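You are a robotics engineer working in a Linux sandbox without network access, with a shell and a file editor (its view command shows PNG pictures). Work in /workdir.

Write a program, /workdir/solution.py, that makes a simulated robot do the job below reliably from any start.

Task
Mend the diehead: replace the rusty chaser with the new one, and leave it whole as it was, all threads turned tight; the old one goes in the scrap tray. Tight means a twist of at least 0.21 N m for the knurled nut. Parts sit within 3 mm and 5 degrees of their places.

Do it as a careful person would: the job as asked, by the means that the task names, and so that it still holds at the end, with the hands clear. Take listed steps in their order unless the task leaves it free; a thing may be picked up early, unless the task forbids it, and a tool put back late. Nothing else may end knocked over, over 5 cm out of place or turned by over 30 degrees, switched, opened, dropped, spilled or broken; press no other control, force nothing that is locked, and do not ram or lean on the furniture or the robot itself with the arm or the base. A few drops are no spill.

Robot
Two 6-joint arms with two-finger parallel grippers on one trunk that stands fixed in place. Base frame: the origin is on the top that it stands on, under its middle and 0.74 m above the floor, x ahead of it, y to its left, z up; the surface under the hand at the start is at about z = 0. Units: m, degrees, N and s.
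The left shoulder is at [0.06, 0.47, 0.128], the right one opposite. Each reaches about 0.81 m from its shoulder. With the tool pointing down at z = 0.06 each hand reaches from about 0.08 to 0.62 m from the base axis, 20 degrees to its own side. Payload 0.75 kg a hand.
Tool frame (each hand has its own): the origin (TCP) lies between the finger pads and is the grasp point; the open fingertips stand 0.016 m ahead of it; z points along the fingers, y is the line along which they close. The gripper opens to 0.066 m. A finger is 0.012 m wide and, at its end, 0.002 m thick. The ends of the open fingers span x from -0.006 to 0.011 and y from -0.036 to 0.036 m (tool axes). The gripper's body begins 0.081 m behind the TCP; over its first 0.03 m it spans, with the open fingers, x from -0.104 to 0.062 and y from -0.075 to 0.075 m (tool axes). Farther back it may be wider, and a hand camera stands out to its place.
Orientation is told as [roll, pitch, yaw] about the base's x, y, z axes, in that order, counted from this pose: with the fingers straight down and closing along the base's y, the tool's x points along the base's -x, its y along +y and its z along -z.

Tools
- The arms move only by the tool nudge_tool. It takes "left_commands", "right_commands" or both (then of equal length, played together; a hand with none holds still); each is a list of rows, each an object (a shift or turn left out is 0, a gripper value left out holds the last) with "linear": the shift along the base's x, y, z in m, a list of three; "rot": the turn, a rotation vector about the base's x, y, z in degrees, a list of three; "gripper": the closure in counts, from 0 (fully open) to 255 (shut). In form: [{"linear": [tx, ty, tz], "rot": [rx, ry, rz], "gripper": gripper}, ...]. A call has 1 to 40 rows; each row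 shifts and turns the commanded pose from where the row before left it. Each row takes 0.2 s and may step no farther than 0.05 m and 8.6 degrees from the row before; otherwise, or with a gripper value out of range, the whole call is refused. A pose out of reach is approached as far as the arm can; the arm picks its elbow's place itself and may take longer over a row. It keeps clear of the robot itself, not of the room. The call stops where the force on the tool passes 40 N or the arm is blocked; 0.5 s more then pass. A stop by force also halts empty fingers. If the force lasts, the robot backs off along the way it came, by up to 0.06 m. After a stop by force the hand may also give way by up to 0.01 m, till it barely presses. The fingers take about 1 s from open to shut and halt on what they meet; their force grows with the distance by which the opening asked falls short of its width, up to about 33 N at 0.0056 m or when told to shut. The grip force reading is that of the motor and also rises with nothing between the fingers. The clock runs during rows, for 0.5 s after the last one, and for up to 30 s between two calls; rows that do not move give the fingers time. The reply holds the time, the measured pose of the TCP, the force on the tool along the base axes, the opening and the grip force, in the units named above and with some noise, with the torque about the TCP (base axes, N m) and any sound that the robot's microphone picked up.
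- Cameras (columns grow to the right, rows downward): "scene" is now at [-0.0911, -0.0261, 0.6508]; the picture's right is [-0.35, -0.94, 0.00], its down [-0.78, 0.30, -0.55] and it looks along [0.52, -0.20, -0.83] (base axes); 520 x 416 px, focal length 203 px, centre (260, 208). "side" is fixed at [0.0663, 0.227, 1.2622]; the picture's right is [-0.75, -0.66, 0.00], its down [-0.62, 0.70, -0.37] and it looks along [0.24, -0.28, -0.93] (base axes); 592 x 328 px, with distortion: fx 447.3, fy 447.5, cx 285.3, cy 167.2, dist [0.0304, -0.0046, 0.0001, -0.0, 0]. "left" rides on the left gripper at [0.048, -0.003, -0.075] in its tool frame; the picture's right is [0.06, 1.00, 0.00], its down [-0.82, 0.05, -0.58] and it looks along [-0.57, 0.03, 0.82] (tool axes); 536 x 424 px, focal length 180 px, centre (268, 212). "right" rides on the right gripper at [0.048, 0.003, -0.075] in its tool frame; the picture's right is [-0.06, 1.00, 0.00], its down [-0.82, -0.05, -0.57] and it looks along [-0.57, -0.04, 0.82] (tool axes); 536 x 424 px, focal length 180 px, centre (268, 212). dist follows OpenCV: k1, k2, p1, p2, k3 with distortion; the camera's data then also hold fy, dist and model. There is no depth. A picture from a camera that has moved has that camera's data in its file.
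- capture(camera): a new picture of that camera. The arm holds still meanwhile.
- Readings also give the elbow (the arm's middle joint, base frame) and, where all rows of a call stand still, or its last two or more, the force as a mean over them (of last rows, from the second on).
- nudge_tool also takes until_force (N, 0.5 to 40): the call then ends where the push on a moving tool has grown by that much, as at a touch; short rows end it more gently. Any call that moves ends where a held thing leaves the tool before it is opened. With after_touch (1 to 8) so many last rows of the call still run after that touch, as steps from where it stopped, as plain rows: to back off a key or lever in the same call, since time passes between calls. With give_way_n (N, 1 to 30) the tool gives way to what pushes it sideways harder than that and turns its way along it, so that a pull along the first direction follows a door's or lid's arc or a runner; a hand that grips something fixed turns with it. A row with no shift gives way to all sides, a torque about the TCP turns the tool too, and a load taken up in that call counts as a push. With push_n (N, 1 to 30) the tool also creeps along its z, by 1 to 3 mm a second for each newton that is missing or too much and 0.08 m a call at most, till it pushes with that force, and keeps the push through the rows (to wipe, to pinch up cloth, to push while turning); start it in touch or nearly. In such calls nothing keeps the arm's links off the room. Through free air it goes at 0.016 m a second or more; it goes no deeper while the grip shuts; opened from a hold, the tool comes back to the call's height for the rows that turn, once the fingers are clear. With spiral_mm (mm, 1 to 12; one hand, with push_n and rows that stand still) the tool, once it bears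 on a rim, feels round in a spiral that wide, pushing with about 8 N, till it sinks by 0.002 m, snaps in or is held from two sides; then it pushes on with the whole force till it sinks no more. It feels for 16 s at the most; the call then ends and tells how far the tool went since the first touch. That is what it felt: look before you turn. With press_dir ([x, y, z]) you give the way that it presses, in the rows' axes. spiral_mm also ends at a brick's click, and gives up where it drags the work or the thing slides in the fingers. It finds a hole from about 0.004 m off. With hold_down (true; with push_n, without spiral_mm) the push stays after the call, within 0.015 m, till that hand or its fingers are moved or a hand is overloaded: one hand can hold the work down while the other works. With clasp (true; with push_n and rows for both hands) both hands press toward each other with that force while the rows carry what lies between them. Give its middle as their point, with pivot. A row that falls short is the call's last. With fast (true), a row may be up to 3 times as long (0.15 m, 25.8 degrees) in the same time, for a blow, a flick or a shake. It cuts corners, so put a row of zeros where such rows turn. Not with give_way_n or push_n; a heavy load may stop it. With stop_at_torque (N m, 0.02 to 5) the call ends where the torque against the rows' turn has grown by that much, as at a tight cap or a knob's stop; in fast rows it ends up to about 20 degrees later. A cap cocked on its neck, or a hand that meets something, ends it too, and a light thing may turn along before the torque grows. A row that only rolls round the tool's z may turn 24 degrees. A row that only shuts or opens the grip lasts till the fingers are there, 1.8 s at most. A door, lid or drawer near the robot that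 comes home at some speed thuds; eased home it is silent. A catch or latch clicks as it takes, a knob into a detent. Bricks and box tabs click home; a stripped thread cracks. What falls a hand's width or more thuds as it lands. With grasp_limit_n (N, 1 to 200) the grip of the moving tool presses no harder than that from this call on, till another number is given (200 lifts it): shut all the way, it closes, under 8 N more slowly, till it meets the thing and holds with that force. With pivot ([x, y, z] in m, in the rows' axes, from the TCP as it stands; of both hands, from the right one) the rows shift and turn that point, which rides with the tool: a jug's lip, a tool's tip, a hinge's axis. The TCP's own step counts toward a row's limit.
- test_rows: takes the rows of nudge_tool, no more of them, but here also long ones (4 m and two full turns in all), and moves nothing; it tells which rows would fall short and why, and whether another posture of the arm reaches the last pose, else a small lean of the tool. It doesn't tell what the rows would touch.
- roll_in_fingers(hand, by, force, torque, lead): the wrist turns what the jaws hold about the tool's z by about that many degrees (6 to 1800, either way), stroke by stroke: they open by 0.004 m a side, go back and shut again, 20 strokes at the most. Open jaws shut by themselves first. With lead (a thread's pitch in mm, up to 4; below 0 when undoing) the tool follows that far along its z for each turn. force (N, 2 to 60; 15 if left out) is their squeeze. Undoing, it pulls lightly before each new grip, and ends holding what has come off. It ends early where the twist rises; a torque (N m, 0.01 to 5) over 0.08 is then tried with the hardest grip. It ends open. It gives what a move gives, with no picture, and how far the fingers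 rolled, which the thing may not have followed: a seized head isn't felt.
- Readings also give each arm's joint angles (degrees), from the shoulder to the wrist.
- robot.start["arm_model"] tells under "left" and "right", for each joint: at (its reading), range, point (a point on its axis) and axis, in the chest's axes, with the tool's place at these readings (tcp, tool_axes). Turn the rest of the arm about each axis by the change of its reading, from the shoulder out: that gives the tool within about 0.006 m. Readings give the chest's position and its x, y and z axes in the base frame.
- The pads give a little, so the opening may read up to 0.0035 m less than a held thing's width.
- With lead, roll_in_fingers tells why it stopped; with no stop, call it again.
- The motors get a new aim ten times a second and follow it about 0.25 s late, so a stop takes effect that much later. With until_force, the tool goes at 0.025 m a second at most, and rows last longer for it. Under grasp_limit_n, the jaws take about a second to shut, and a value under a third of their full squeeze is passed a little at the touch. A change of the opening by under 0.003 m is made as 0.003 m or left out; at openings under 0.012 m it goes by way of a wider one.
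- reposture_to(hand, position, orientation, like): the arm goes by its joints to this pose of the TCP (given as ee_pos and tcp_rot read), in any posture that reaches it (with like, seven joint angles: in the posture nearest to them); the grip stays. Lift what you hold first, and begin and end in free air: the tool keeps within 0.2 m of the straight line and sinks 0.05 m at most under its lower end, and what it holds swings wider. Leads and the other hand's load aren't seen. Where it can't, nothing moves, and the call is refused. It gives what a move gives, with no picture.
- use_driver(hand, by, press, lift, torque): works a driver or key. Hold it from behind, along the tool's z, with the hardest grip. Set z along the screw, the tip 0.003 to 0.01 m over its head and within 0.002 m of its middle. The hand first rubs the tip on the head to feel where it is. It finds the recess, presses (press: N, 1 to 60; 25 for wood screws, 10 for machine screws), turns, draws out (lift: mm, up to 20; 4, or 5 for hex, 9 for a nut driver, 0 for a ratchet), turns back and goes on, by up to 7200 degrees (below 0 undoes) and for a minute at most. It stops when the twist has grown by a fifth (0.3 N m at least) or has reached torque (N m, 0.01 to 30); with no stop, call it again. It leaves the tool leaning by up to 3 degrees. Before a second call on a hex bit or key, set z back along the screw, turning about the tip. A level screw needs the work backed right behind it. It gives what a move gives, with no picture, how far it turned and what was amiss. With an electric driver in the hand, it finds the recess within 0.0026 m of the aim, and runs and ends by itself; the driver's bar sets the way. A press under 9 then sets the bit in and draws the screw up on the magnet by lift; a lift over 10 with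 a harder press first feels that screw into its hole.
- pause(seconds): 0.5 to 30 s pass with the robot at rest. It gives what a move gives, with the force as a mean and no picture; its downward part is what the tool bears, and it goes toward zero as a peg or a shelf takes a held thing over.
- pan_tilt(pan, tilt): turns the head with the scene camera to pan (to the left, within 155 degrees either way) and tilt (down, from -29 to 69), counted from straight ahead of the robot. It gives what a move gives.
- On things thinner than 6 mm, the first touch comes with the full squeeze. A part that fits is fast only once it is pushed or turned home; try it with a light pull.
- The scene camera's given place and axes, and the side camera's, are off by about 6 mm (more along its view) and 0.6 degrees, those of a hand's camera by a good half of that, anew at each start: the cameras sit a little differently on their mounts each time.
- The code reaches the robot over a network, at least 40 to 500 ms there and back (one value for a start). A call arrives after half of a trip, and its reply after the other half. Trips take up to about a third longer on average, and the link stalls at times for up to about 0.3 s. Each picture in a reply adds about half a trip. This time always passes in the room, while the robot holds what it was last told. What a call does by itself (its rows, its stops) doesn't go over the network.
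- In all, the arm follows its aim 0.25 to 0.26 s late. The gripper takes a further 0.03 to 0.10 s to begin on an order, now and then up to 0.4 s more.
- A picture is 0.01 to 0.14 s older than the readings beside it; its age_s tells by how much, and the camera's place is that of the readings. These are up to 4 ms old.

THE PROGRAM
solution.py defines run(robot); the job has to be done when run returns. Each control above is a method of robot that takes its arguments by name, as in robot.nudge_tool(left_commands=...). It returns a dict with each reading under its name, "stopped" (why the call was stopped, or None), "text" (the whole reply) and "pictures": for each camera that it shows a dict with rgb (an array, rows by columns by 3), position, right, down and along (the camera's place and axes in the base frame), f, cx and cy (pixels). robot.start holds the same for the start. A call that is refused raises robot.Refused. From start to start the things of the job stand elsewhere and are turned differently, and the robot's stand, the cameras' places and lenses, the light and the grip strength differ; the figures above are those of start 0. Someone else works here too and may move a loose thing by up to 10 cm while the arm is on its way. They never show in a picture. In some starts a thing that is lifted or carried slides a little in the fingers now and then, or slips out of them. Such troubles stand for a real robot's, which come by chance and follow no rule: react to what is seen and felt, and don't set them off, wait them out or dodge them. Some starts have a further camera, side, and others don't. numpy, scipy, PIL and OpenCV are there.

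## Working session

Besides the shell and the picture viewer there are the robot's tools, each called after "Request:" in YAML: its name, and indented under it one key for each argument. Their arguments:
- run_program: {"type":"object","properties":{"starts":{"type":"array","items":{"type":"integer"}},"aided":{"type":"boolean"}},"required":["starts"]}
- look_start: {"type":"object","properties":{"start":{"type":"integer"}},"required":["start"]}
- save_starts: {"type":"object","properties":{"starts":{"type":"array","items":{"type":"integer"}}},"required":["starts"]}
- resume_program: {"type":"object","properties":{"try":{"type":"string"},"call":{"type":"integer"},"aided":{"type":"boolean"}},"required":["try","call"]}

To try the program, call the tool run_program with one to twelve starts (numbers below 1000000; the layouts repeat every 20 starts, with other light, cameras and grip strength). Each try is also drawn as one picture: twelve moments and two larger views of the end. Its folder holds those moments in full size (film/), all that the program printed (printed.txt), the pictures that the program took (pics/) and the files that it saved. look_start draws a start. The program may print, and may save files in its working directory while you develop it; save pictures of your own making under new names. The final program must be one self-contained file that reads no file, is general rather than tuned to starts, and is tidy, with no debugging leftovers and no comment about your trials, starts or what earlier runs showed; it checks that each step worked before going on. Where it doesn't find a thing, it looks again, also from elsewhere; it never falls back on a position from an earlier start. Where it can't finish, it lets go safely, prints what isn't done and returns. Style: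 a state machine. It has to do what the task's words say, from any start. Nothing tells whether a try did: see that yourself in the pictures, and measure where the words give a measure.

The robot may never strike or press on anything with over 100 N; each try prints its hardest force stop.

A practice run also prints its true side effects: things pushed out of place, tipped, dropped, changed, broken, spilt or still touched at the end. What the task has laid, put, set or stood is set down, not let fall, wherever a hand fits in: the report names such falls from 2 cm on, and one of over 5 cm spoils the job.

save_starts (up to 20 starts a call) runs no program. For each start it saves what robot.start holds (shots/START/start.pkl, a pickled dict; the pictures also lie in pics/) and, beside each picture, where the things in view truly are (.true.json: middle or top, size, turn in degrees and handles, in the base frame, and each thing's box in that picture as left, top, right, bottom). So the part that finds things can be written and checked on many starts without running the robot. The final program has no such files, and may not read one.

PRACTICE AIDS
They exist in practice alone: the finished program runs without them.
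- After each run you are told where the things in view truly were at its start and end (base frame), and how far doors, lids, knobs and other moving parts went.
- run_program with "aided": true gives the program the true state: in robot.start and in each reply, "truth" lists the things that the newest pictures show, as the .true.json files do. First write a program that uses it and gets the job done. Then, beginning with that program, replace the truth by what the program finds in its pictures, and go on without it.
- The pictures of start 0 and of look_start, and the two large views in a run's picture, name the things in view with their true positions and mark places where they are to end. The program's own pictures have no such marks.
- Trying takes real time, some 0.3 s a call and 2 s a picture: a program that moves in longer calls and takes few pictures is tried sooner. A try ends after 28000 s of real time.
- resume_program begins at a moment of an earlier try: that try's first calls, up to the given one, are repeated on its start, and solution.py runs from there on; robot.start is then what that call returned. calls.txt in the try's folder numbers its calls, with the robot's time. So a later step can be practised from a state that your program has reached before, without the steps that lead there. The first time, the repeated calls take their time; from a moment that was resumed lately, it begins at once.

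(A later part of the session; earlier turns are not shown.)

```bash
cd /workdir && cat src/d_bench.py
```

```text
# ---------------------------------------------------------------- looks and moves on the bench

class Bench:
    """What is known of the parts, and the looks and moves that the job is made of."""

    def __init__(self, robot):
        self.link = Link(robot)
        self.hands = [Hand(self.link, side) for side in ("left", "right")]
        self.body = Part("die head", BODY, seat=np.eye(4))
        self.cover = Part("cover", COVER, COVER_GRIPS, upright(0, 0, 0.06), 0.014)
        self.guide = Part("pipe guide", GUIDE, GUIDE_GRIPS, upright(0, 0, 0.063), 0.018)
        self.nuts = [Part(f"{side} nut", NUT, NUT_GRIPS, upright(0, y, 0.066), 0.008)
                     for side, y in (("left", 0.045), ("right", -0.045))]
        self.rusty = Part("rusty chaser", RUSTY_CHASER, CHASER_GRIPS, entry=0.016)
        self.new = Part("new chaser", CHASER, CHASER_GRIPS, entry=0.016)
        self.tray = Part("scrap tray", TRAY)
        self.studs = Part("studs and bolts", STUDS, seat=np.eye(4))
        self.chasers = [Part("chaser", CHASER, seat=slot) for slot in SLOTS]
        self.landmarks = [self.body, self.cover, self.guide, *self.nuts]
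        self.movable = [self.cover, self.guide, *self.nuts, self.rusty, self.new]
        self.first_view = None

    def load(self, hand):
        return next((part for part in self.movable if part.hand is hand), None)

    def known(self):
        """The parts that are known to rest somewhere."""
        return [part for part in [self.body, self.studs, *self.chasers, self.tray, *self.movable]
                if part.pose is not None and not part.lost and not part.hand]

    def in_tray(self, part):
        return self.tray in self.known() and bool((abs(apply(inverse(self.tray.pose), part.middle)) < TRAY_ROOM).all())

    # ---- looking

    def look(self, hand, spreads=(), picture=None, reach=8):
        """Calibrate on the seated parts and measure those with a spread, also a round one that slid in the fingers."""
        picture, held = picture or hand.capture(), self.load(hand)
        spreads = {**{part: FIXED for part in self.landmarks if part.seated}, **dict(spreads)}
        if held and not hand.grips(held.grip.width):
            raise Trouble(f"the {held.name} has left the fingers")
        if held and held.shape.cylinders and not held.lost:
            before = held.pose
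            hand.study(picture, {**spreads, held: IN_HAND}, reach)
            slide = gap(held.pose, before)
            if not held.recognised or (norm(slide[:3]) < 0.0015 and norm(slide[3:]) < 0.03):
                held.pose = before
        else:
            hand.study(picture, spreads, reach)
        return picture

    def sight(self, hand, part, radius=0.0):
        """Whether the hand's camera finds a part where it is thought to be, or within radius of there."""
        picture, kept = hand.capture(), (hand.state, hand.cov, part.pose)
        spread, poses = ON_STUD if part.shape is NUT else FIXED, []
        if not part.seated:
            spread = ON_BENCH
            poses = picture.search(part.shape, part.pose[:2, 3], radius, part.pose[2, 3]) if radius else []
        for pose in [part.turned_like(pose) for pose in poses] + [part.pose]:
            part.pose = pose
            self.look(hand, {part: spread}, picture)
            if part.recognised:
                return True
            hand.state, hand.cov, part.pose = kept
        return False

    def expect(self, hand, part, radius=0.0):
        if not self.sight(hand, part, radius):
            part.lost, part.seated = True, False
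            raise Trouble(f"the {part.name} isn't where it was")

    def sits(self, hand, part):
        """Whether a look shows a part in its seat; if it is near that, its pose is the one seen."""
        part.pose = part.seat
        self.look(hand, {part: ON_STUD if part.shape is NUT else IN_SEAT})
        part.seated = part.recognised and part.near_seat
        part.lost = not part.seated
        error = gap(part.pose, part.seat)
        return part.seated and norm(error[:3]) < 0.002 and norm(error[3:]) < 0.05

    def check_seat(self, part):
        """Go and see whether a part is in its seat."""
        hand = self.nearest_hands(part.seat[:3, 3])[0]
        self.overlook(hand, part.seat[:3, 3], 0.15)
        return self.sits(hand, part)

    def overlook(self, hand, point, height, swing=0.0, back=0.03):
        """Bring the hand's camera to a view of a point, turned by swing from the arm's own heading."""
        facing = upright(point[0], point[1], 0, heading(point[:2] - hand.shoulder[:2]) + swing)
        self.travel(hand, hand.within_reach(facing @ pointing_down(-back, 0, height)), WIDE_OPEN)

    def views(self, point, height, back):
        """Pictures of a point from all sides."""
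        hand, pictures = self.nearest_hands(point)[0], []
        for swing in SWINGS:
            self.overlook(hand, point, height, swing, back)
            pictures.append(self.look(hand))
        return pictures

    def overview(self):
        """A picture from the head."""
        picture = self.link.capture("scene")
        picture.pose = inverse(self.link.origin) @ picture.pose
        return picture

    def nearest_hands(self, point):
        return sorted(self.hands, key=lambda hand: norm(point[:2] - hand.shoulder[:2]))

    # ---- finding what is lost

    def confirm(self, part):
        """Whether close views from two sides show a loose, upright part in the same place."""
        hand, places = self.nearest_hands(part.middle)[0], []
        for swing in (1.2, -1.2, 0.0):
            self.overlook(hand, part.middle, 0.15, swing)
            if self.sight(hand, part, 0.03):
                if any(norm(part.pose[:2, 3] - place) < 0.003 for place in places):
                    return True
                places.append(part.pose[:2, 3])
        return False

    def examine(self, part, possible):
        """Whether close views show a part, upright or fallen, about where it is thought to be."""
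        point = part.middle
        pictures = self.views(point, point[2] + 0.125, 0.055)
        for pose in Survey(part.shape, pictures, self.known()).find(point, 0.025, possible):
            part.pose = pose
            if not part.shape.period:
                part.pose = pose @ upright(0, 0, 0, heading(pose[2]))
            if part.near_seat:
                part.pose, part.seated = upright(*part.seat[:2, 3], part.pose[2, 3], yaw_of(part.seat)), True
            elif part.stands and not self.in_tray(part):
                part.pose = upright(*part.middle[:2], 0, yaw_of(part.pose))
                return self.confirm(part)
            return True
        return False

    def seek(self, part):
        """Find a part: back in its seat if it was over that, else anywhere, looking from more and more places.

        A part that may have fallen isn't sought where things of its material stood when the job began.
        """
        may_lie = part.pose is not None and part in self.movable
        last = np.eye(4) if part.pose is None else part.pose
        centre = (last @ part.shape.middle)[:3, 3]
        if part.seat is not None and norm(centre[:2] - part.seat[:2, 3]) < 0.015:
            self.check_seat(part)
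            if part.seated and part.matched > 0.7 * part.shown:
                return
        part.lost, part.seated, part.oriented, part.pose = True, False, False, last
        ruled_out = [other.middle for other in self.known() if other.shape.kind == part.shape.kind and not other.seated]

        def near(points, point, radius):
            return np.linalg.norm((points - point)[..., :2], axis=-1) < radius

        def possible(points):
            before = np.mean([self.first_view.material(part.shape.kind, points * (1, 1, 0) + offset)
                              for radius in (0.006, 0.015) for offset in ring(radius, 0.012, 8)[0]], axis=0)
            fresh = (before < 0.12) | near(points, centre, 0.03) | (not may_lie)
            return fresh & ~np.any([near(points, point, 0.02) for point in ruled_out], axis=0)

        for least, point in product((0.7, 0.45), [centre, *centre + ring(0.12, 0.0, 4)[0][::-1]]):
            pictures = self.views(point, 0.19, 0.03)
            poses = Survey(part.shape, pictures, self.known()).find(point, 0.2, possible) if may_lie else []
            poses += [pose for picture in pictures for pose in picture.search(part.shape, point, 0.28, least=least)
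                      if picture.sets_off(part.shape, pose)]
            for part.pose in poses:
                middle = part.middle
                if possible(middle[None, None]).all():
                    if self.examine(part, possible) if may_lie else self.confirm(part):
                        return
                    ruled_out.append(middle)
            part.pose = last if may_lie else None
        raise Trouble(f"the {part.name} can't be found")

    def locate(self, part):
        """Find a lost part and stand it up if it has fallen."""
        for _ in range(6):
            part.grip = part.grips[0]
            self.seek(part)
            part.done = part is self.rusty and self.in_tray(part)
            if part.seated or part.done or (part.stands and not self.in_tray(part)):
                part.lost = False
                return
            self.stand_up(part)
        raise Trouble(f"the {part.name} can't be stood up")

    # ---- planning

    def easiest(self, part, places, leans=(0.0,)):
        """The strain, hand and tool pose (in the part's frame) that hold it most easily at all these places."""
        best = (np.inf, None, None)
        for hand, yaw, lean in product(self.hands, part.grip.yaws, leans):
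            tool = part.grip.tool(yaw, lean)
            strain = 3 * abs(lean)
            for place, lift in product(places, (0.04, 0.0)):
                strain += hand.strain(raised(place, lift) @ tool) if strain < best[0] else 0
            if strain < best[0] and all(self.clears(place @ tool, part.grip, part) for place in places):
                best = (strain, hand, tool)
        return best

    def clears(self, tool, grip, part):
        """Whether the open gripper at a tool pose keeps off the bench and off the known parts but one."""
        points = apply(tool, np.vstack([Fingers(grip.opening).bulk(), GRIPPER_BODY]))
        others = [other for other in self.known() if other is not part]
        return min(points[:, 2].min(), apart_from(others, points).min()) > 0.0005

    def clutter(self, picture):
        """A measure of how much of the gripper's body hangs low where the picture shows neither mat nor a known part."""
        known = cv2.dilate(picture.relief(self.known())[0], np.ones((5, 5), np.uint8)) > 0
        unknown = np.float32((likeness("mat", picture.rgb) < 0.3) & ~known)

        def crowding(tool):
            points = apply(tool, GRIPPER_BODY)
            return float(sample(unknown, picture.project(points[None]))[0] @ ramp(-points[:, 2], -0.14, -0.04) ** 3)
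        return crowding

    def free_spots(self, part, hands, picture):
        """Points on the mat that have room for a part and that these hands reach, best first."""
        cell = 0.004
        x, y = np.meshgrid(np.arange(-0.06, 0.5, cell), np.arange(-0.42, 0.42, cell))
        grid = apply(inverse(self.link.origin), np.dstack([x, y, 0 * x]))
        free = np.minimum(picture.material("mat", grid), picture.material("mat", grid + 0.02 * UP))
        room = cell * cv2.distanceTransform(np.uint8(cv2.blur(free, (3, 3)) > 0.5), cv2.DIST_L2, 5)

        def distance(point):
            return np.linalg.norm(grid[..., :2] - point[:2], axis=2)

        for other in self.known():
            room = np.minimum(room, distance(other.middle) - other.shape.radius) if other in self.movable else room
        needed = max(part.shape.radius + 0.012, part.grips[0].opening / 2 + 0.018)
        cost = distance(np.zeros(2)) + 0.15 * ramp(-room, -needed - 0.025, -needed) + 0.3 * ramp(-abs(y), -0.16, -0.06)
        cost[(room < needed) | (np.hypot(x, y) < 0.16)] = np.inf
        for hand in hands:
            span = distance(hand.shoulder)
            cost += np.where((span > 0.2) & (span < 0.56), 0.6 * ramp(span, 0.42, 0.56), np.inf)
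        spots = []
        while len(spots) < 20 and cost.min() < np.inf:
            spots.append(grid[np.unravel_index(cost.argmin(), cost.shape)][:2])
            cost[distance(spots[-1]) < 0.025] = np.inf
        return spots

    def spot(self, part, hands):
        """A place on the mat where the held part can be set down, and that these hands reach."""
        rot = part.place[:3, :3] if part.lost else turn(UP * yaw_of(part.place))
        for point in self.free_spots(part, hands, self.overview()):
            places = [part.shape.resting(turn(UP * yaw) @ rot, *point)
                      for yaw in np.radians([0, 45, -45, 90, -90, 135, -135, 180])]
            strains = [part.hand.strain(place @ inverse(part.pose)) + 0.01 * k for k, place in enumerate(places)]
            if min(strains) < np.inf:
                return places[np.argmin(strains)]
        raise Trouble(f"there is no free place for the {part.name}")

    def rescues(self, part, crowding):
        """The grips on a fallen part, each with a rotation in which it can then be laid down; most upright first."""
        ways, rests = [], {sign * rest for rest in (*part.shape.rests, np.pi / 2) for sign in (1, -1)}
        for rank, grip in enumerate(part.grips[1:]):
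            for yaw, lean, ahead in product(grip.yaws, np.radians(range(-180, 180, 6)), (0.006, 0.01, 0.014)):
                tool = grip.tool(yaw, lean, ahead)
                goal = part.pose @ tool
                slant, askew = np.pi - tilt_of(goal), abs(goal[2, 1])
                if slant < 0.95 and askew < 0.3 and self.clears(goal, grip, part):
                    cost = 0.2 * rank + slant + 3 * askew + 60 * ahead + 0.5 * crowding(goal)
                    ways += [(cost + 3 * abs(rest) + abs(wrap(lean + rest)) ** 2, grip, tool,
                              turn((0, rest, 0)) @ turn(-yaw * UP))
                             for rest in rests if abs(wrap(lean + rest)) < 1.0]
        return [way[1:] for way in sorted(ways, key=lambda way: way[0])]

    def plan_rescue(self, part):
        """The hand, grip and tool pose to take a fallen part with, and the place to lay it down at."""
        for hand in self.hands:
            self.retire(hand)
        picture = self.overview()
        spots = {hand: self.free_spots(part, [hand], picture)[:10] for hand in self.hands}
        crowding = self.clutter(picture)
        for grip, tool, rot in self.rescues(part, crowding):
            strains = {hand: sum(hand.strain(raised(part.pose, lift) @ tool) for lift in (0, 0.05)) for hand in spots}
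            for hand in sorted((hand for hand in spots if strains[hand] < np.inf), key=strains.get):
                for point in spots[hand]:
                    places = [part.shape.resting(turn(UP * yaw) @ rot, *point) for yaw in np.radians(ALL_ROUND)]
                    places = [(hand.strain(place @ tool), place) for place in places
                              if crowding(place @ tool) < 0.7 and self.clears(place @ tool, grip, part)]
                    strain, place = min(places, key=lambda way: way[0], default=(np.inf, None))
                    if strain < np.inf:
                        return hand, grip, tool, place
        raise Trouble(f"the fallen {part.name} is out of reach")

    # ---- moving

    def cross(self, hand, goal, opening=None):
        """Go to a tool pose over the top of what stands on the bench; a load is kept as low as its way allows."""
        held, way, level = self.load(hand), gap(goal, hand.pose), 0.14
        if held:
            path = held.middle[:2] + np.linspace(0, 1, 50)[:, None] * way[:2]
            top = max([STUD_TOP] + [part.middle[2] + part.shape.height / 2 for part in self.known()
                                    if np.linalg.norm(path - part.middle[:2], axis=1).min() < part.shape.radius + 0.06])
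            level = top + 0.012 + np.linalg.norm(apply(held.pose, [(0, 0, 0), (0, 0, held.shape.height)]), axis=1).max()
        if min(tilt_of(goal), tilt_of(hand.pose)) < np.pi - 0.3:
            level = max(level, 0.16)
        if norm(way[:2]) > 0.015 or norm(way[3:]) > 0.3:
            if hand.pose[2, 3] < level - 0.005:
                hand.move(hand.within_reach(raised(hand.pose, level - hand.pose[2, 3])))
            if goal[2, 3] < level - 0.005:
                hand.move(hand.within_reach(raised(goal, level - goal[2, 3])), opening=opening)
        hand.move(goal, step=0.02, opening=opening)

    def retire(self, hand):
        rest = inverse(self.link.origin) @ pointing_down(0.24, 0.36 * hand.sign, 0.24)
        if norm(hand.pose[:3, 3] - rest[:3, 3]) > 0.05:
            self.cross(hand, hand.rolled(rest, 0.0))

    def travel(self, hand, goal, opening=None):
        """Cross to a tool pose, with the other arm out of the way."""
        self.retire(next(other for other in self.hands if other is not hand))
        self.cross(hand, goal, opening)

    def come_down(self, hand, goal):
        hand.settle(raised(goal, 0.025), tolerance=0.002, height=0.004, lean=0.03)
        hand.move(goal, step=0.006)

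    def reach_for(self, part, hand, tool):
        """Bring the open fingers round a part."""
        self.travel(hand, raised(part.pose @ tool, 0.035), part.grip.opening)
        self.expect(hand, part, 0.025)
        self.come_down(hand, part.pose @ tool)

    def shut_on(self, part, hand, tool):
        """Close the fingers on a part, and once more if the arm strays meanwhile."""
        for last in (False, False, True):
            if not part.lost:
                self.expect(hand, part)
            hand.settle(part.pose @ tool, tolerance=0.001)
            hand.jaws(0.0)
            if not hand.grips(part.grip.width):
                part.lost, part.seated = True, False
                raise Trouble(f"the fingers didn't close on the {part.name}")
            if last or norm(gap(hand.pose, part.pose @ tool)[:3]) < 0.003:
                return
            hand.jaws(part.grip.opening)

    def hold(self, part, hand, tool):
        """Note that the hand has the part; the pads have centred it between them."""
        error = gap(inverse(hand.pose) @ part.pose, inverse(tool))
        part.pose, part.hand, part.seated = nudged(inverse(tool), error * (1, 0, 1, 0, 1, 0)), hand, False

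    def lift(self, part, height):
        """Raise the held part straight up by that much, though the arm sags under it."""
        hand, goal = part.hand, raised(part.hand.pose, height)
        for _ in range(3):
            if hand.pose[2, 3] < goal[2, 3] - 0.005:
                hand.move(goal, step=0.004)
        self.look(hand)

    def pick_up(self, part, hand, tool):
        self.shut_on(part, hand, tool)
        self.hold(part, hand, tool)
        self.lift(part, part.entry + 0.012)

    def take(self, part, hand, tool):
        self.reach_for(part, hand, tool)
        self.pick_up(part, hand, tool)

    def let_go(self, part, pose):
        """Open the fingers on a part that now rests at pose, and rise clear of it."""
        hand = part.hand
        hand.jaws(part.grip.opening)
        part.pose, part.hand = pose, None
        hand.move(raised(hand.pose, 0.03), step=0.006)

    def set_down(self, part, place):
        hand = part.hand
        self.travel(hand, raised(place, 0.04) @ inverse(part.pose))
        self.look(hand)
        hand.move(raised(place, 0.008) @ inverse(part.pose), step=0.008)
        hand.settle(raised(place, 0.008) @ inverse(part.pose), tolerance=0.004, height=0.003, lean=0.03)
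        hand.move(raised(place, -0.004) @ inverse(part.pose), step=0.002, rest=2, touching=True)
        self.let_go(part, nudged(place, gap(part.place, place) * (1, 1, 0, 0, 0, 1)))
        if not part.lost:
            self.expect(hand, part, 0.025)

    def park(self, part):
        self.set_down(part, self.spot(part, [part.hand]))

    def stand_up(self, part):
        """Take a fallen part and lay it down on the mat, as near to upright as one move allows."""
        hand, part.grip, tool, place = self.plan_rescue(part)
        self.travel(hand, raised(part.pose @ tool, 0.04), part.grip.opening)
        self.look(hand)
        self.come_down(hand, part.pose @ tool)
        self.pick_up(part, hand, tool)
        self.set_down(part, place)

    def relay(self, part, onward):
        """Move a part to a free place from which the hand onward can take it."""
        _, hand, tool = self.easiest(part, [part.pose], LEANS)
        if hand is None:
            raise Trouble(f"the {part.name} is out of reach")
        self.take(part, hand, tool)
        self.set_down(part, self.spot(part, {hand, onward}))

    def fetch(self, part, goals):
        """Take a part so that it can be brought to one of the goals, by way of the mat if need be; tell which."""
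        for _ in range(3):
            ways = [self.easiest(part, [part.pose, goal]) for goal in goals]
            best = int(np.argmin([way[0] + 0.1 * k for k, way in enumerate(ways)]))
            if ways[best][1]:
                self.take(part, *ways[best][1:])
                return goals[best]
            onward = min((self.easiest(part, [goal]) for goal in goals), key=lambda way: way[0])[1]
            if onward is None:
                break
            self.relay(part, onward)
        raise Trouble(f"the {part.name} can't be brought to its place")

    # ---- fitting parts

    def present(self, part, entry, press):
        """Line the held part's foot up with the pose entry and press it down there."""
        hand = part.hand
        self.travel(hand, raised(entry, 0.014) @ inverse(part.pose))
        for _ in range(2):
            self.look(hand)
            q = hand.reachable(entry @ inverse(part.pose))
            above = hand.tool_at(q + hand.downward(q, part.pose[:3, 3], -0.004))
            hand.move(above, step=0.004)
        hand.settle(above, part.pose[:3, 3], lean=0.012)
        hand.dip(part.pose[:3, 3], part.place[2, 3] - entry[2, 3] + press)

    def insert(self, part, lead=0.0):
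        """Put the held part into its seat, entering lead short of it along its x, and let it go."""
        hand, entry = part.hand, raised(part.seat @ upright(-lead, 0), part.entry)

        def entered():
            return part.place[2, 3] < entry[2, 3] - 0.0025

        for _ in range(2):
            self.present(part, entry, 0.008)
            for radius in (0.0015, 0.003):
                if not entered():
                    hand.wiggle(part.pose[:3, 3], radius)
            if entered():
                break
        else:
            raise Trouble(f"the {part.name} doesn't go into its seat")
        for push in (2 * lead, 3 * lead, 4 * lead):
            against = part.seat @ upright(push, 0) @ inverse(part.pose)
            hand.move(raised(against, part.entry - 0.007), raised(against, -0.005), step=0.002, rest=2, touching=True)
            if part.place[2, 3] < part.seat[2, 3] + 0.0022:
                break
        if part.place[2, 3] > part.seat[2, 3] + 0.005:
            raise Trouble(f"the {part.name} doesn't go all the way down")
        self.let_go(part, part.seat)
        if not self.sits(hand, part):
            raise Trouble(f"the {part.name} doesn't sit right")

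    def nut_tool(self, nut, hand, roll):
        """The tool's pose in a seated nut's frame at which the wrist stands at roll."""
        return inverse(nut.pose) @ hand.rolled(nut.pose @ nut.grip.tool(0.0), roll)

    def comes_off(self, nut):
        """Pull lightly at the held nut; tell whether it rises off its stud, else press it back."""
        hand, foot = nut.hand, nut.pose[:3, 3]
        for pull in (0.007, 0.009, 0.011):
            hand.dip(foot, -pull)
            if nut.place[2, 3] > STUD_TOP + 0.002:
                return True
            if hand.read("contact_force")[2] < -12:
                break
        hand.dip(foot, 0.002)
        return False

    def leave_on_stud(self, nut):
        height = min(nut.place[2, 3], STUD_TOP)
        nut.hand.jaws(nut.grip.opening)
        nut.pose, nut.hand, nut.seated = upright(*nut.seat[:2, 3], height), None, True

    def unscrew(self, nut):
        """Turn a nut off its stud, stroke by stroke, and lift it."""
        hand = self.easiest(nut, [nut.pose])[1]
        if hand is None:
            raise Trouble(f"the {nut.name} is out of reach")
        tool = self.nut_tool(nut, hand, STROKE / 2)
        self.reach_for(nut, hand, tool)
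        for _ in range(14):
            self.shut_on(nut, hand, tool)
            nearly_off = nut.pose[2, 3] > STUD_TOP - 0.002
            self.hold(nut, hand, tool)
            hand.spin(-STROKE)
            if (nearly_off or nut.place[2, 3] > STUD_TOP) and self.comes_off(nut):
                self.lift(nut, 0.012)
                return
            self.leave_on_stud(nut)
            hand.spin(STROKE / 2 - hand.roll)
        raise Trouble(f"the {nut.name} doesn't come off")

    def start_thread(self, nut):
        """Set the held nut on its stud and turn it till a light pull doesn't lift it."""
        hand = nut.hand
        for _ in range(3):
            tool = hand.rolled(raised(nut.seat, nut.entry) @ inverse(nut.pose), -STROKE / 2)
            self.present(nut, upright(*nut.seat[:2, 3], STUD_TOP, yaw_of(tool @ nut.pose)), 0.004)
            hand.spin(STROKE, stop_at_torque=0.15)
            if not self.comes_off(nut):
                self.leave_on_stud(nut)
                return hand
        raise Trouble(f"the {nut.name} doesn't catch its thread")

    def screw_down(self, nut, hand):
        """Turn a started nut down, stroke by stroke, and tighten it."""
        for _ in range(14):
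            hand.spin(-STROKE / 2 - hand.roll)
            self.shut_on(nut, hand, self.nut_tool(nut, hand, -STROKE / 2))
            snug = hand.spin(STROKE, rest=3, stop_at_torque=0.15)
            for _ in range(60):
                if snug and hand.twist < TIGHT and hand.roll < STROKE / 2:
                    hand.spin(0.06, rest=3)
            tight = snug and hand.twist >= TIGHT
            hand.jaws(nut.grip.opening)
            if tight:
                hand.move(raised(hand.pose, 0.03), step=0.006)
                return
        raise Trouble(f"the {nut.name} doesn't get tight")
```

```bash
cd /workdir && cat src/e_job.py src/c_hand.py
```

```text
# ---------------------------------------------------------------- the job

class Job(Bench):
    """The state machine. Each state does one step, unless that is done already, and names the next."""

    def find_die_head(self):
        for hand in self.hands:
            self.retire(hand)
        for pan in (0, 20, -20):
            self.link.call("pan_tilt", pan=pan, tilt=60)
            picture = self.link.capture("scene")
            for cover in picture.search(COVER, (0.3, 0.0), 0.3, self.cover.seat[2, 3], 0.003):
                origins = [upright(*cover[:2, 3], 0, yaw) for yaw in np.radians(np.arange(-90, 90))]
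                scores = [picture.fitness(BODY, origin, 0.005)
                          + sum(picture.fitness(NUT, origin @ nut.seat, 0.005) for nut in self.nuts) / 4
                          for origin in origins]
                if max(scores) > 0.5:
                    self.link.origin = origins[np.argmax(scores)]
                    self.first_view = self.overview()
                    self.first_view.covered = self.first_view.silhouette(DIE_HEAD_HULL) > 0
                    return "calibrate"
        raise Trouble("the die head can't be seen")

    def calibrate(self):
        for hand in self.hands:
            hand.forget()
            self.overlook(hand, np.zeros(3), 0.2)
            picture = hand.capture()
            for cover in picture.search(COVER, (0, 0), 0.07, self.cover.seat[2, 3])[:1]:
                hand.align(picture, self.cover.seat[:3, 3], cover[:3, 3])
            self.look(hand, picture=picture, reach=16)
            for height, swing in ((0.17, 1.6), (0.15, -1.6), (0.17, 0.0)):
                self.overlook(hand, np.zeros(3), height, swing)
                self.look(hand, reach=12)
            if not (self.cover.recognised and self.body.recognised):
                raise Trouble(f"the {hand.side} camera doesn't recognise the die head")
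        self.new.lost = self.tray.lost = True
        return "remove_guide"

    def take_off(self, part):
        if part.seated:
            self.fetch(part, [part.pose])
            self.park(part)

    def remove_guide(self):
        self.take_off(self.guide)
        return "remove_nuts"

    def remove_nuts(self):
        for nut in self.nuts:
            if nut.seated:
                self.unscrew(nut)
                self.park(nut)
        return "remove_cover"

    def remove_cover(self):
        self.take_off(self.cover)
        return "find_rusty_chaser"

    def find_rusty_chaser(self):
        for hand, swing in product(self.nearest_hands(np.zeros(3)), SWINGS):
            self.overlook(hand, np.zeros(3), 0.14, swing)
            picture = self.look(hand)
            rust = [picture.material("rust", apply(slot, RUSTY_CHASER.borders(0.003)[:1])).mean() for slot in SLOTS]
            if max(rust) > sorted(rust)[-2] + 0.3:
                self.rusty.pose = self.rusty.seat = self.new.seat = self.chasers.pop(np.argmax(rust)).seat
                self.rusty.seated = True
                return "scrap_rusty_chaser"
        raise Trouble("no chaser looks rusty")

    def scrap_rusty_chaser(self):
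        if not self.rusty.done:
            tray = self.tray.pose
            goal = self.fetch(self.rusty, [tray @ upright(x, y, TRAY_FLOOR, yaw) for x, y in TRAY_PLACES
                                           for yaw in (0, np.pi / 2)])
            hand = self.rusty.hand
            self.travel(hand, hand.within_reach(raised(goal, 0.08) @ inverse(self.rusty.pose)))
            self.expect(hand, self.tray, 0.03)
            self.set_down(self.rusty, self.tray.pose @ inverse(tray) @ goal)
            self.rusty.done = True
        return "find_teeth"

    def greyness(self, end):
        """How grey (1) rather than green (0) the new chaser's -x end looks if it stands at the pose end.

        The plain end mirrors the mat, the teeth mirror the room. An end that is out of sight gives 0.5.
        """
        views = [(hand, end @ upright(0, 0, 0, swing) @ pointing_down(-0.045, 0, 0.105))
                 for swing in (0.0, 0.5, -0.5) for hand in self.nearest_hands(end[:3, 3])]
        for hand, view in views:
            if hand.strain(view) < np.inf:
                self.travel(hand, view, WIDE_OPEN)
                before = self.new.pose
                self.expect(hand, self.new, 0.02)
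                y, z = np.meshgrid(np.linspace(-0.004, 0.004, 9), np.linspace(0.01, 0.026, 12))
                face = apply(self.new.pose @ inverse(before) @ end, np.dstack([np.full_like(y, -0.018), y, z]))
                picture = hand.capture()
                red, green, _ = sample(picture.rgb, picture.project(face)).mean(axis=(0, 1))
                return float(ramp(red / (green + 1), 0.68, 0.92))
        return 0.5

    def find_teeth(self):
        for _ in range(3):
            if self.new.oriented or self.new.seated:
                return "fit_new_chaser"
            grey = [self.greyness(self.new.pose @ upright(0, 0, 0, yaw)) for yaw in (0, np.pi)]
            if max(grey) - min(grey) > 0.3:
                self.new.pose = self.new.pose @ upright(0, 0, 0, np.pi * np.argmax(grey))
                self.new.oriented = True
            else:
                self.relay(self.new, self.nearest_hands(self.new.seat[:3, 3])[0])
        raise Trouble("the new chaser's teeth can't be made out")

    def refit(self, part, lead=0.0):
        """Put a part into its seat, unless a look shows it there."""
        if not (part.seated and self.check_seat(part)):
            if part.lost:
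                raise Trouble(f"the {part.name} isn't in its seat")
            self.take_off(part)
            self.fetch(part, [part.seat])
            self.insert(part, lead)
        part.done = True

    def fit_new_chaser(self):
        if not self.new.done:
            if not self.new.oriented:
                self.take_off(self.new)
                return "find_teeth"
            self.refit(self.new, lead=0.0015)
        return "fit_cover"

    def fit_cover(self):
        if not self.cover.done:
            self.refit(self.cover)
        return "fit_nuts"

    def fit_nuts(self):
        for nut in self.nuts:
            if nut.done:
                continue
            if nut.seated:
                self.unscrew(nut)
            else:
                self.fetch(nut, [nut.seat @ upright(0, 0, 0, yaw) for yaw in (0, np.pi)])
            hand = self.start_thread(nut)
            self.screw_down(nut, hand)
            if not self.sits(hand, nut):
                raise Trouble(f"the {nut.name} is tight before it is down")
            nut.done = True
        return "fit_guide"

    def fit_guide(self):
        self.refit(self.guide)
        return "inspect"

    def inspect(self):
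        """Look once more at all that is in sight, and go back for what isn't right."""
        for part in [self.guide, *self.nuts]:
            part.done = self.check_seat(part) or self.check_seat(part)
        hand = self.nearest_hands(self.tray.middle)[0]
        self.overlook(hand, self.tray.middle, 0.15)
        self.expect(hand, self.tray, 0.03)
        if not (self.sight(hand, self.rusty, 0.03) or self.confirm(self.rusty)):
            self.rusty.done = False
            self.locate(self.rusty)
        return "withdraw" if all(part.done for part in self.movable) else "scrap_rusty_chaser"

    def withdraw(self):
        for hand in self.hands:
            self.retire(hand)
        return "finished"

    def free_hands(self):
        """Set down what a hand still holds after a trouble, or note that it is lost."""
        for hand in self.hands:
            held = self.load(hand)
            if held and not hand.grips(held.grip.width):
                held.pose, held.hand, held.lost = held.place, None, True
            elif held in self.nuts and held.near_seat:
                self.leave_on_stud(held)
            elif held:
                hand.move(raised(hand.pose, 0.025), step=0.005)
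                self.park(held)
            elif hand.read("gripper_force") > 5:
                hand.jaws(hand.read("width") + 0.014)

    def give_up(self):
        """Lower what is still held till it touches, let go, withdraw, and tell what isn't done."""
        for hand in self.hands:
            with suppress(Trouble):
                held = self.load(hand)
                if held:
                    hand.move(raised(hand.pose, -held.place[2, 3]), step=0.004, touching=True, until_force=15)
                hand.jaws(WIDE_OPEN)
                self.retire(hand)
        for part in self.movable:
            if not part.done:
                goal = "in the scrap tray" if part is self.rusty else "fitted to the mended die head"
                print(f"Not done: the {part.name} isn't {goal}.")

    def work(self, state):
        """Run the states; before each, free the hands and find what is lost."""
        attempts = Counter()
        while state != "finished":
            attempts[state] += 1
            if attempts[state] > 10:
                self.give_up()
                return
            try:
                self.free_hands()
                for part in [self.tray, *self.movable]:
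                    if part.lost:
                        self.locate(part)
                state = getattr(self, state)()
            except (Trouble, np.linalg.LinAlgError) as trouble:
                print(f"{state}: {trouble}")
        print("Done: the new chaser is in, the die head is whole and the rusty chaser is in the scrap tray.")


def run(robot):
    Job(robot).work("find_die_head")


def fit(picture, poses, state, cov, spreads, fingers, reach):
    """Iterated Kalman update of a hand's calibration and of the parts' poses from one picture's edges.

    poses gives the tool's and the camera's pose for a state. A part may shift, and turn about its
    top, as far as its spread allows, and its outline may look a fraction of a pixel too wide.
    """
    size, parts = len(state), list(spreads)
    prior = np.diag(np.concatenate([np.ones(size)] + [np.r_[spreads[part] + 1e-6, 0.3] ** -2.0 for part in parts]))
    prior[:size, :size] = np.linalg.inv(cov)
    pivots = {part: upright(0, 0, part.shape.height - 0.005) for part in parts}
    first = {part: part.pose @ pivots[part] for part in parts}
    columns = {part: size + 7 * k for k, part in enumerate(parts)}
    x, information = np.zeros(len(prior)), prior
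    for reach in [reach] * (2 if reach > 8 else 1) + [r for r in (16, 10, 6, 4, 2.5) if r < reach] + [2, 2]:
        tool, picture.pose = poses(state + x[:size])
        bumped = [poses(state + x[:size] + 1e-5 * e) for e in np.eye(size)]
        by_tool = np.array([gap(t, tool) for t, _ in bumped]).T / 1e-5
        by_camera = np.array([gap(c, picture.pose) for _, c in bumped]).T / 1e-5
        picture.covered = fingers.shape.shadow(picture, tool)
        placed = {part: tool @ part.pose if part.hand else part.pose for part in parts}
        blocks = []
        for part, place in [*placed.items(), (fingers, tool)]:
            points, slope, offsets = match(picture, part, place, None if part is fingers else placed, reach)
            jac = np.zeros((len(points), len(x)))
            jac[:, :size] = -np.c_[slope, np.cross(points - picture.pose[:3, 3], slope)] @ by_camera
            if part.hand or part is fingers:
                jac[:, :size] += np.c_[slope, np.cross(points - tool[:3, 3], slope)] @ by_tool
            if part is not fingers:
                axes, arms = tool[:3, :3] if part.hand else np.eye(3), points - (place @ pivots[part])[:3, 3]
                own = np.c_[slope @ axes, np.cross(arms, slope) @ axes, np.ones(len(points))]
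                jac[:, columns[part]:columns[part] + 7] = own
                offsets = offsets - x[columns[part] + 6]
            blocks.append((jac, offsets, np.full(len(offsets), 2.0 if part is fingers else 0.8)))
        jac, offsets, noise = (np.concatenate(b) for b in zip(*blocks))
        step = np.zeros(len(x))
        for scale in (1.0, 0.6, 0.35, 0.25, 0.2):
            cut = max(0.4, reach * scale)
            weight = 1 / (1 + ((offsets - jac @ step) / cut) ** 2) / (noise * max(1.0, cut)) ** 2
            information = jac.T @ (weight[:, None] * jac) + prior
            step = np.linalg.solve(information, jac.T @ (weight * offsets) - prior @ x)
        x += step
        for part, column in columns.items():
            part.pose = nudged(first[part], x[column:column + 6] * (spreads[part] > 0)) @ inverse(pivots[part])
    picture.pose = poses(state + x[:size])[1]
    return state + x[:size], np.linalg.inv(information)[:size, :size]


def match(picture, part, place, occluders, reach):
    """The outline points whose edge is found, how their pixels move with them, and how far off the edge is."""
    eye = picture.pose[:3, 3]
    points, tangents, outward = part.shape.edges(apply(inverse(place), eye))
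    points, tangents, outward = apply(place, points), tangents @ place[:3, :3].T, outward @ place[:3, :3].T
    pixels = picture.project(points)
    normals = (picture.project(points + 1e-4 * tangents) - pixels)[:, ::-1] * (1, -1)
    normals *= np.sign(((picture.project(points + 1e-4 * outward) - pixels) * normals).sum(1))[:, None]
    normals /= np.linalg.norm(normals, axis=1)[:, None] + 1e-12
    shown = picture.within(pixels) if occluders is None else picture.shows(pixels)
    for other, where in (occluders or {}).items():
        shown &= ~other.shape.hides(apply(inverse(where), eye), apply(inverse(where), points + 3e-4 * outward))
    offsets, found = np.zeros(len(points)), shown.copy()
    if shown.any():
        offsets[shown], found[shown] = picture.find_edges(pixels[shown], normals[shown], part.shape.kind, reach)
    part.shown, part.matched = int(shown.sum()), int((found & (np.abs(offsets) < 1.0)).sum())
    slope = np.stack([((picture.project(points + 1e-6 * e) - pixels) * normals).sum(1) / 1e-6
                      for e in np.eye(3)], axis=1)
    return points[found], slope[found], offsets[found]


# ---------------------------------------------------------------- one calibrated hand

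class Trouble(Exception):
    """A step didn't work."""


class Link:
    """The robot's controls, its newest readings and the die head's pose in the base frame."""

    def __init__(self, robot):
        self.robot, self.reading, self.origin = robot, robot.start, np.eye(4)

    def call(self, name, **arguments):
        try:
            self.reading = getattr(self.robot, name)(**arguments)
        except self.robot.Refused as refusal:
            raise Trouble(f"a call was refused: {refusal}") from refusal
        return self.reading

    def capture(self, camera):
        return Picture(self.robot.capture(camera=camera)["pictures"][camera])


class Hand:
    """An arm with its camera, calibrated into the die head's frame from what it sees.

    The filter's state holds the die head's place (3), joint offsets (6), the arm's sag (3),
    the camera's mounting error (6) and a small remainder (6) that fades as the arm moves.
    """

    SPREAD = np.r_[0.012, 0.012, 0.05, 0.02, 0.015, 0.015, 0.04, 0.03, 0.02, 0.03, 0.04, 0.05,
                   [0.004] * 3, [0.006] * 3, [0.0006] * 3, [0.003] * 3]
    DEAD_BAND = np.radians([0.11, 0.7, 0.38, 0.2, 0.18, 0.12])
    WAIST, SHOULDER, ELBOW, FOREARM, WRIST, ROLL = np.eye(6)

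    def __init__(self, link, side):
        self.link, self.side = link, side
        self.chain = Chain(link.robot.start, side)
        self.sign = np.sign(self.chain.points[0, 1])
        self.mounts = []
        self.aim = self.last_look = self.q
        self.forget()

    def forget(self):
        self.state, self.cov = np.zeros(len(self.SPREAD)), np.diag(self.SPREAD ** 2)

    # ---- readings

    def read(self, name):
        return self.link.reading[f"{self.side}_{name}"]

    @property
    def read_pose(self):
        rot = Rotation.from_euler("xyz", self.read("tcp_rot"), degrees=True).as_matrix()
        return frame(rot @ FINGERS_DOWN, self.read("ee_pos"))

    @property
    def q(self):
        return self.chain.refine(self.read_pose, np.radians(self.read("joint angles"))[Chain.JOINTS])

    @property
    def pose(self):
        return self.tool_at(self.q)

    @property
    def roll(self):
        return self.q[5] * self.chain.roll_sense

    @property
    def shoulder(self):
        return apply(inverse(self.link.origin), self.chain.points[0])

    @property
    def twist(self):
        """The torque against a clockwise roll of the tool."""
        return -float(np.dot(self.read("moment"), self.read_pose[:3, 2]))

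    def grips(self, width):
        return -0.0045 < self.read("width") - width < 0.0025 and self.read("gripper_force") > 5

    # ---- calibrated kinematics

    def placement(self, state):
        return upright(state[0], state[1], 0, state[2]) @ inverse(self.link.origin)

    def bend(self, q, state):
        m, jac = self.chain.forward(q)
        lever = -(jac[2] + np.cross(jac[3:].T, -0.1 * m[:3, 2])[:, 2])
        return state[3:9] + lever * np.r_[0, state[9:11], 0, state[11], 0]

    def tool_at(self, q, state=None):
        state = self.state if state is None else state
        return nudged(self.placement(state) @ self.chain.forward(q + self.bend(q, state))[0], state[18:])

    def joints_for(self, goal, near=None):
        """The joint readings at which the tool truly is at goal, or None."""
        bent = self.chain.solve(inverse(self.placement(self.state)) @ nudged(goal, -self.state[18:]), near)
        if bent is None:
            return None
        q = bent - self.bend(bent - self.bend(bent, self.state), self.state)
        return np.r_[q[:5], wrap(q[5])] if near is None else q

    def strain(self, goal):
        """How awkward a tool pose is for the arm: 0 if easy, infinite if it can't be held."""
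        q = self.joints_for(goal)
        if q is None or q[2] < 0.36 or q[4] < 0.35 or np.min((self.chain.limits - q[:, None]) * (-1, 1)) < 0.15:
            return np.inf
        body = self.link.origin @ goal @ frame(None, (-0.02, 0, -0.1))
        pole = body[:3, :3].T @ -np.r_[body[:2, 3], 0]
        if abs(pole[0]) < 0.115 and abs(pole[1]) < 0.105:
            return np.inf
        return float(ramp(-q[2], -1.1, -0.3) + 0.3 * ramp(abs(q[5]), 2.3, 3.0) + 0.5 * ramp(abs(q[3]), 0.3, 1.3))

    def within_reach(self, goal):
        """The tool pose, drawn in towards an easy place and rolled as far as needed to be held."""
        easy = self.shoulder + 0.35 * self.link.origin[:3, :3].T @ (0.8, -0.6 * self.sign, 0)
        for share in np.linspace(0, 1, 26):
            drawn = nudged(goal, np.r_[share * (easy - goal[:3, 3])[:2], 0, 0, 0, 0])
            for roll in (0.0, 0.5):
                if self.strain(drawn @ upright(0, 0, 0, roll)) < np.inf:
                    return drawn @ upright(0, 0, 0, roll)
        raise Trouble(f"the {self.side} hand can't get near {np.round(goal[:3, 3], 3)}")

    def rolled(self, goal, roll):
        """The tool pose, turned about its z till the wrist stands at that roll."""
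        return goal @ upright(0, 0, 0, roll - self.reachable(goal)[5] * self.chain.roll_sense)

    def reachable(self, goal):
        q = self.joints_for(goal)
        if q is None:
            raise Trouble(f"the {self.side} hand can't reach {np.round(goal[:3, 3], 3)}")
        return q

    # ---- seeing

    def capture(self):
        """A picture, posed by the present calibration."""
        picture = self.link.capture(self.side)
        self.mounts.append(inverse(self.read_pose) @ picture.read_pose)
        picture.mount = frame(Rotation.from_matrix([m[:3, :3] for m in self.mounts]).mean().as_matrix(),
                              np.median([m[:3, 3] for m in self.mounts], axis=0))
        picture.q = self.chain.refine(picture.read_pose @ inverse(picture.mount), self.q)
        keep = np.ones(len(self.state))
        keep[18:] = 0.9 * np.exp(-norm(picture.q - self.last_look) / 0.5)
        self.last_look = picture.q
        self.state = self.state * keep
        self.cov = self.cov * np.outer(keep, keep) + np.diag((1 - keep ** 2) * self.SPREAD ** 2)
        tool, picture.pose = self.poses(picture, self.state)
        picture.covered = Fingers(self.read("width")).shadow(picture, tool)
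        return picture

    def poses(self, picture, state):
        tool = self.tool_at(picture.q, state)
        return tool, tool @ nudged(picture.mount, state[12:18])

    def align(self, picture, point, seen_at):
        """Correct the calibration roughly, given where a known point seems to be."""
        def pixel(state):
            picture.pose = self.poses(picture, state)[1]
            return picture.project(point)

        target, first = picture.project(seen_at), pixel(self.state)
        slope = np.array([pixel(self.state + 1e-5 * e) - first for e in np.eye(len(self.state))]).T / 1e-5
        gain = self.cov @ slope.T @ np.linalg.inv(slope @ self.cov @ slope.T + 25 * np.eye(2))
        self.state, self.cov = self.state + gain @ (target - first), self.cov - gain @ slope @ self.cov

    def study(self, picture, spreads, reach):
        """Fit the calibration and the parts' poses, each within its spread, to the picture's edges."""
        fingers = Part("fingers", Fingers(self.read("width")))
        self.state, self.cov = fit(picture, lambda state: self.poses(picture, state), self.state, self.cov,
                                   spreads, fingers, reach)

    # ---- moving

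    def send(self, rows, **options):
        return self.link.call("nudge_tool", **{f"{self.side}_commands": rows}, **options)

    def command(self, aim):
        """The commanded pose under which the arm's weight lets the joints sag to the angles aim."""
        reach = norm(self.chain.forward(aim)[0][:2, 3] - self.chain.points[0, :2])
        roll = aim[5] * self.chain.roll_sense
        sag = [0, -2.3 * reach, -0.75, (0.1 - 0.25 * np.cos(roll)) * self.chain.roll_sense, 0.43 + 0.35 * np.sin(roll), 0]
        return self.chain.forward(aim + np.radians(sag))[0]

    def drive(self, joints, rest=1, opening=None, touching=False, slacken=False, **options):
        """Go through joint angles, leading each joint by its friction's dead band; tell if it was stopped.

        In free air the friction's state is taken anew from where the joints come to rest, and a
        stop is a trouble. In touch with something the command stays ahead of them, and presses.
        """
        start = q = self.q
        lag = np.where(slacken, 0.0, self.aim - q)
        commanded, rows = self.command(self.aim), []
        for goal in joints:
            moves = np.abs(goal - q) > 3e-4
            lag = np.where(moves, np.sign(goal - q) * self.DEAD_BAND, lag)
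            q = np.where(moves, goal, q)
            target = self.command(q + lag)
            step = gap(target, commanded)
            for left in range(int(max(norm(step[:3]) / 0.048, norm(step[3:]) / 0.146)) + 1, 0, -1):
                step = gap(target, commanded) / left
                shift, rot = np.round(step[:3], 4), np.round(np.degrees(step[3:]), 1)
                rows.append({"linear": shift.tolist(), "rot": rot.tolist()})
                commanded = nudged(commanded, np.r_[shift, np.radians(rot)])
        rows += [{"linear": [0.0, 0.0, 0.0]}] * rest
        if opening is not None:
            rows = [{**row, "gripper": counts(opening)} for row in rows]
        stopped = None
        for first in range(0, len(rows), 40):
            stopped = stopped or self.send(rows[first:first + 40], **options)["stopped"]
        now = self.q
        self.aim = now if stopped else q + lag
        if not stopped and not touching:
            slid = (np.abs(now - start) > 0.002) & (np.abs(q - start) > 3e-4)
            self.aim = now + np.clip(np.where(slid, lag, self.aim - now), -self.DEAD_BAND, self.DEAD_BAND)
        if stopped and not touching:
            raise Trouble(f"the {self.side} hand was stopped: {stopped}")
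        return bool(stopped)

    def line(self, here, q, goal, step):
        """Joint angles along a straight line of the tool, with the wrist rolling the way that its range allows."""
        joints, end = [q], self.reachable(goal)
        roll = np.clip(end[5], *(self.chain.limits[5] * 0.985)) - q[5]
        way = gap(goal @ upright(0, 0, 0, (q[5] - end[5]) * self.chain.roll_sense), here)
        count = int(max(norm(way[:3]) / step, norm(way[3:]) / 0.14, abs(roll) / 0.135)) + 1
        for k in range(1, count + 1):
            q = self.joints_for(nudged(here, way * k / count), joints[-1])
            joints.append(joints[-1] + (end - joints[-1]) * (1 - self.ROLL) / (count - k + 1) if q is None else q)
        return [q + self.ROLL * roll * k / count for k, q in enumerate(joints)][1:]

    def move(self, *goals, step=0.03, **options):
        """Go straight from one tool pose to the next."""
        joints = [self.q]
        for here, goal in zip((self.pose, *goals), goals):
            joints += self.line(here, joints[-1], goal, step)
        return self.drive(joints[1:], **options)

    def spin(self, angle, **options):
        """Roll the wrist alone; a positive angle is clockwise as the tool sees it."""
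        start, count = np.where(self.ROLL, self.aim, self.q), int(abs(angle) / 0.14) + 1
        return self.drive([start + self.ROLL * self.chain.roll_sense * angle * k / count
                           for k in range(1, count + 1)], touching=True, **options)

    def slopes(self, q, tip):
        """How each joint shifts the point tip of the tool."""
        here = apply(self.tool_at(q), tip)
        return np.array([apply(self.tool_at(q + 1e-4 * e), tip) - here for e in np.eye(6)]).T / 1e-4

    def sideways(self, q, tip, shift):
        """The turn of waist and wrist that shifts the point tip that far in x and y."""
        pair = np.array([self.WAIST, self.WRIST])
        return np.linalg.solve(self.slopes(q, tip)[:2] @ pair.T, shift) @ pair

    def downward(self, q, tip, depth):
        """The turn of the shoulder that sinks the point tip that far."""
        return -self.SHOULDER * depth / self.slopes(q, tip)[2, 1]

    def dip(self, tip, depth):
        """Sink (or rise) by the shoulder alone, so that the other joints stay where they were set."""
        q, count = self.q, int(abs(depth) / 0.002) + 1
        way = self.downward(q, tip, depth)
        self.drive([q + way * k / count for k in range(1, count + 1)], rest=2, touching=True, slacken=True)

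    def wiggle(self, tip, radius):
        """Circle sideways about the present place, keeping up the push."""
        q = self.q
        share = np.linspace(0, 1, 31)[1:, None]
        size = radius * np.minimum(1.0, np.minimum(2.5 * share, 8 * (1 - share)))
        circles = size * np.c_[np.cos(6 * np.pi * share), np.sin(6 * np.pi * share)]
        self.drive(q + circles @ [self.sideways(q, tip, e) for e in np.eye(2)], touching=True)

    def settle(self, goal, tip=(0.0, 0.0, 0.0), tolerance=0.0008, height=0.0018, lean=0.015):
        """Small corrections till the point tip of the tool rests at its place at goal, or nearly."""
        for tries in range(24):
            slack = 1 + max(0, tries - 10) / 10
            error = apply(goal, tip) - apply(self.pose, tip)
            if abs(error[2]) > slack * height or norm(gap(goal, self.pose)[3:]) > slack * lean or norm(error[:2]) > 0.004:
                self.move(goal)
            elif norm(error[:2]) > slack * tolerance:
                q = self.q
                step = self.sideways(q, tip, error[:2])
                step *= np.abs(step) * np.linalg.norm(self.slopes(q, tip), axis=0) > 0.6 * tolerance
                self.drive([q + 0.7 * step], slacken=step == 0)
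            else:
                return
        if norm(apply(goal, tip) - apply(self.pose, tip)) > 0.005:
            raise Trouble(f"the {self.side} hand doesn't get to its place")

    def jaws(self, opening):
        """Take the strain off the joints, so that they stay put, and work the fingers."""
        self.drive([self.q], rest=0, touching=True, slacken=True)
        self.send([{"gripper": counts(opening)}])


def counts(opening):
    return int(np.clip(round(255 * (1 - opening / 0.066)), 0, 255))
```

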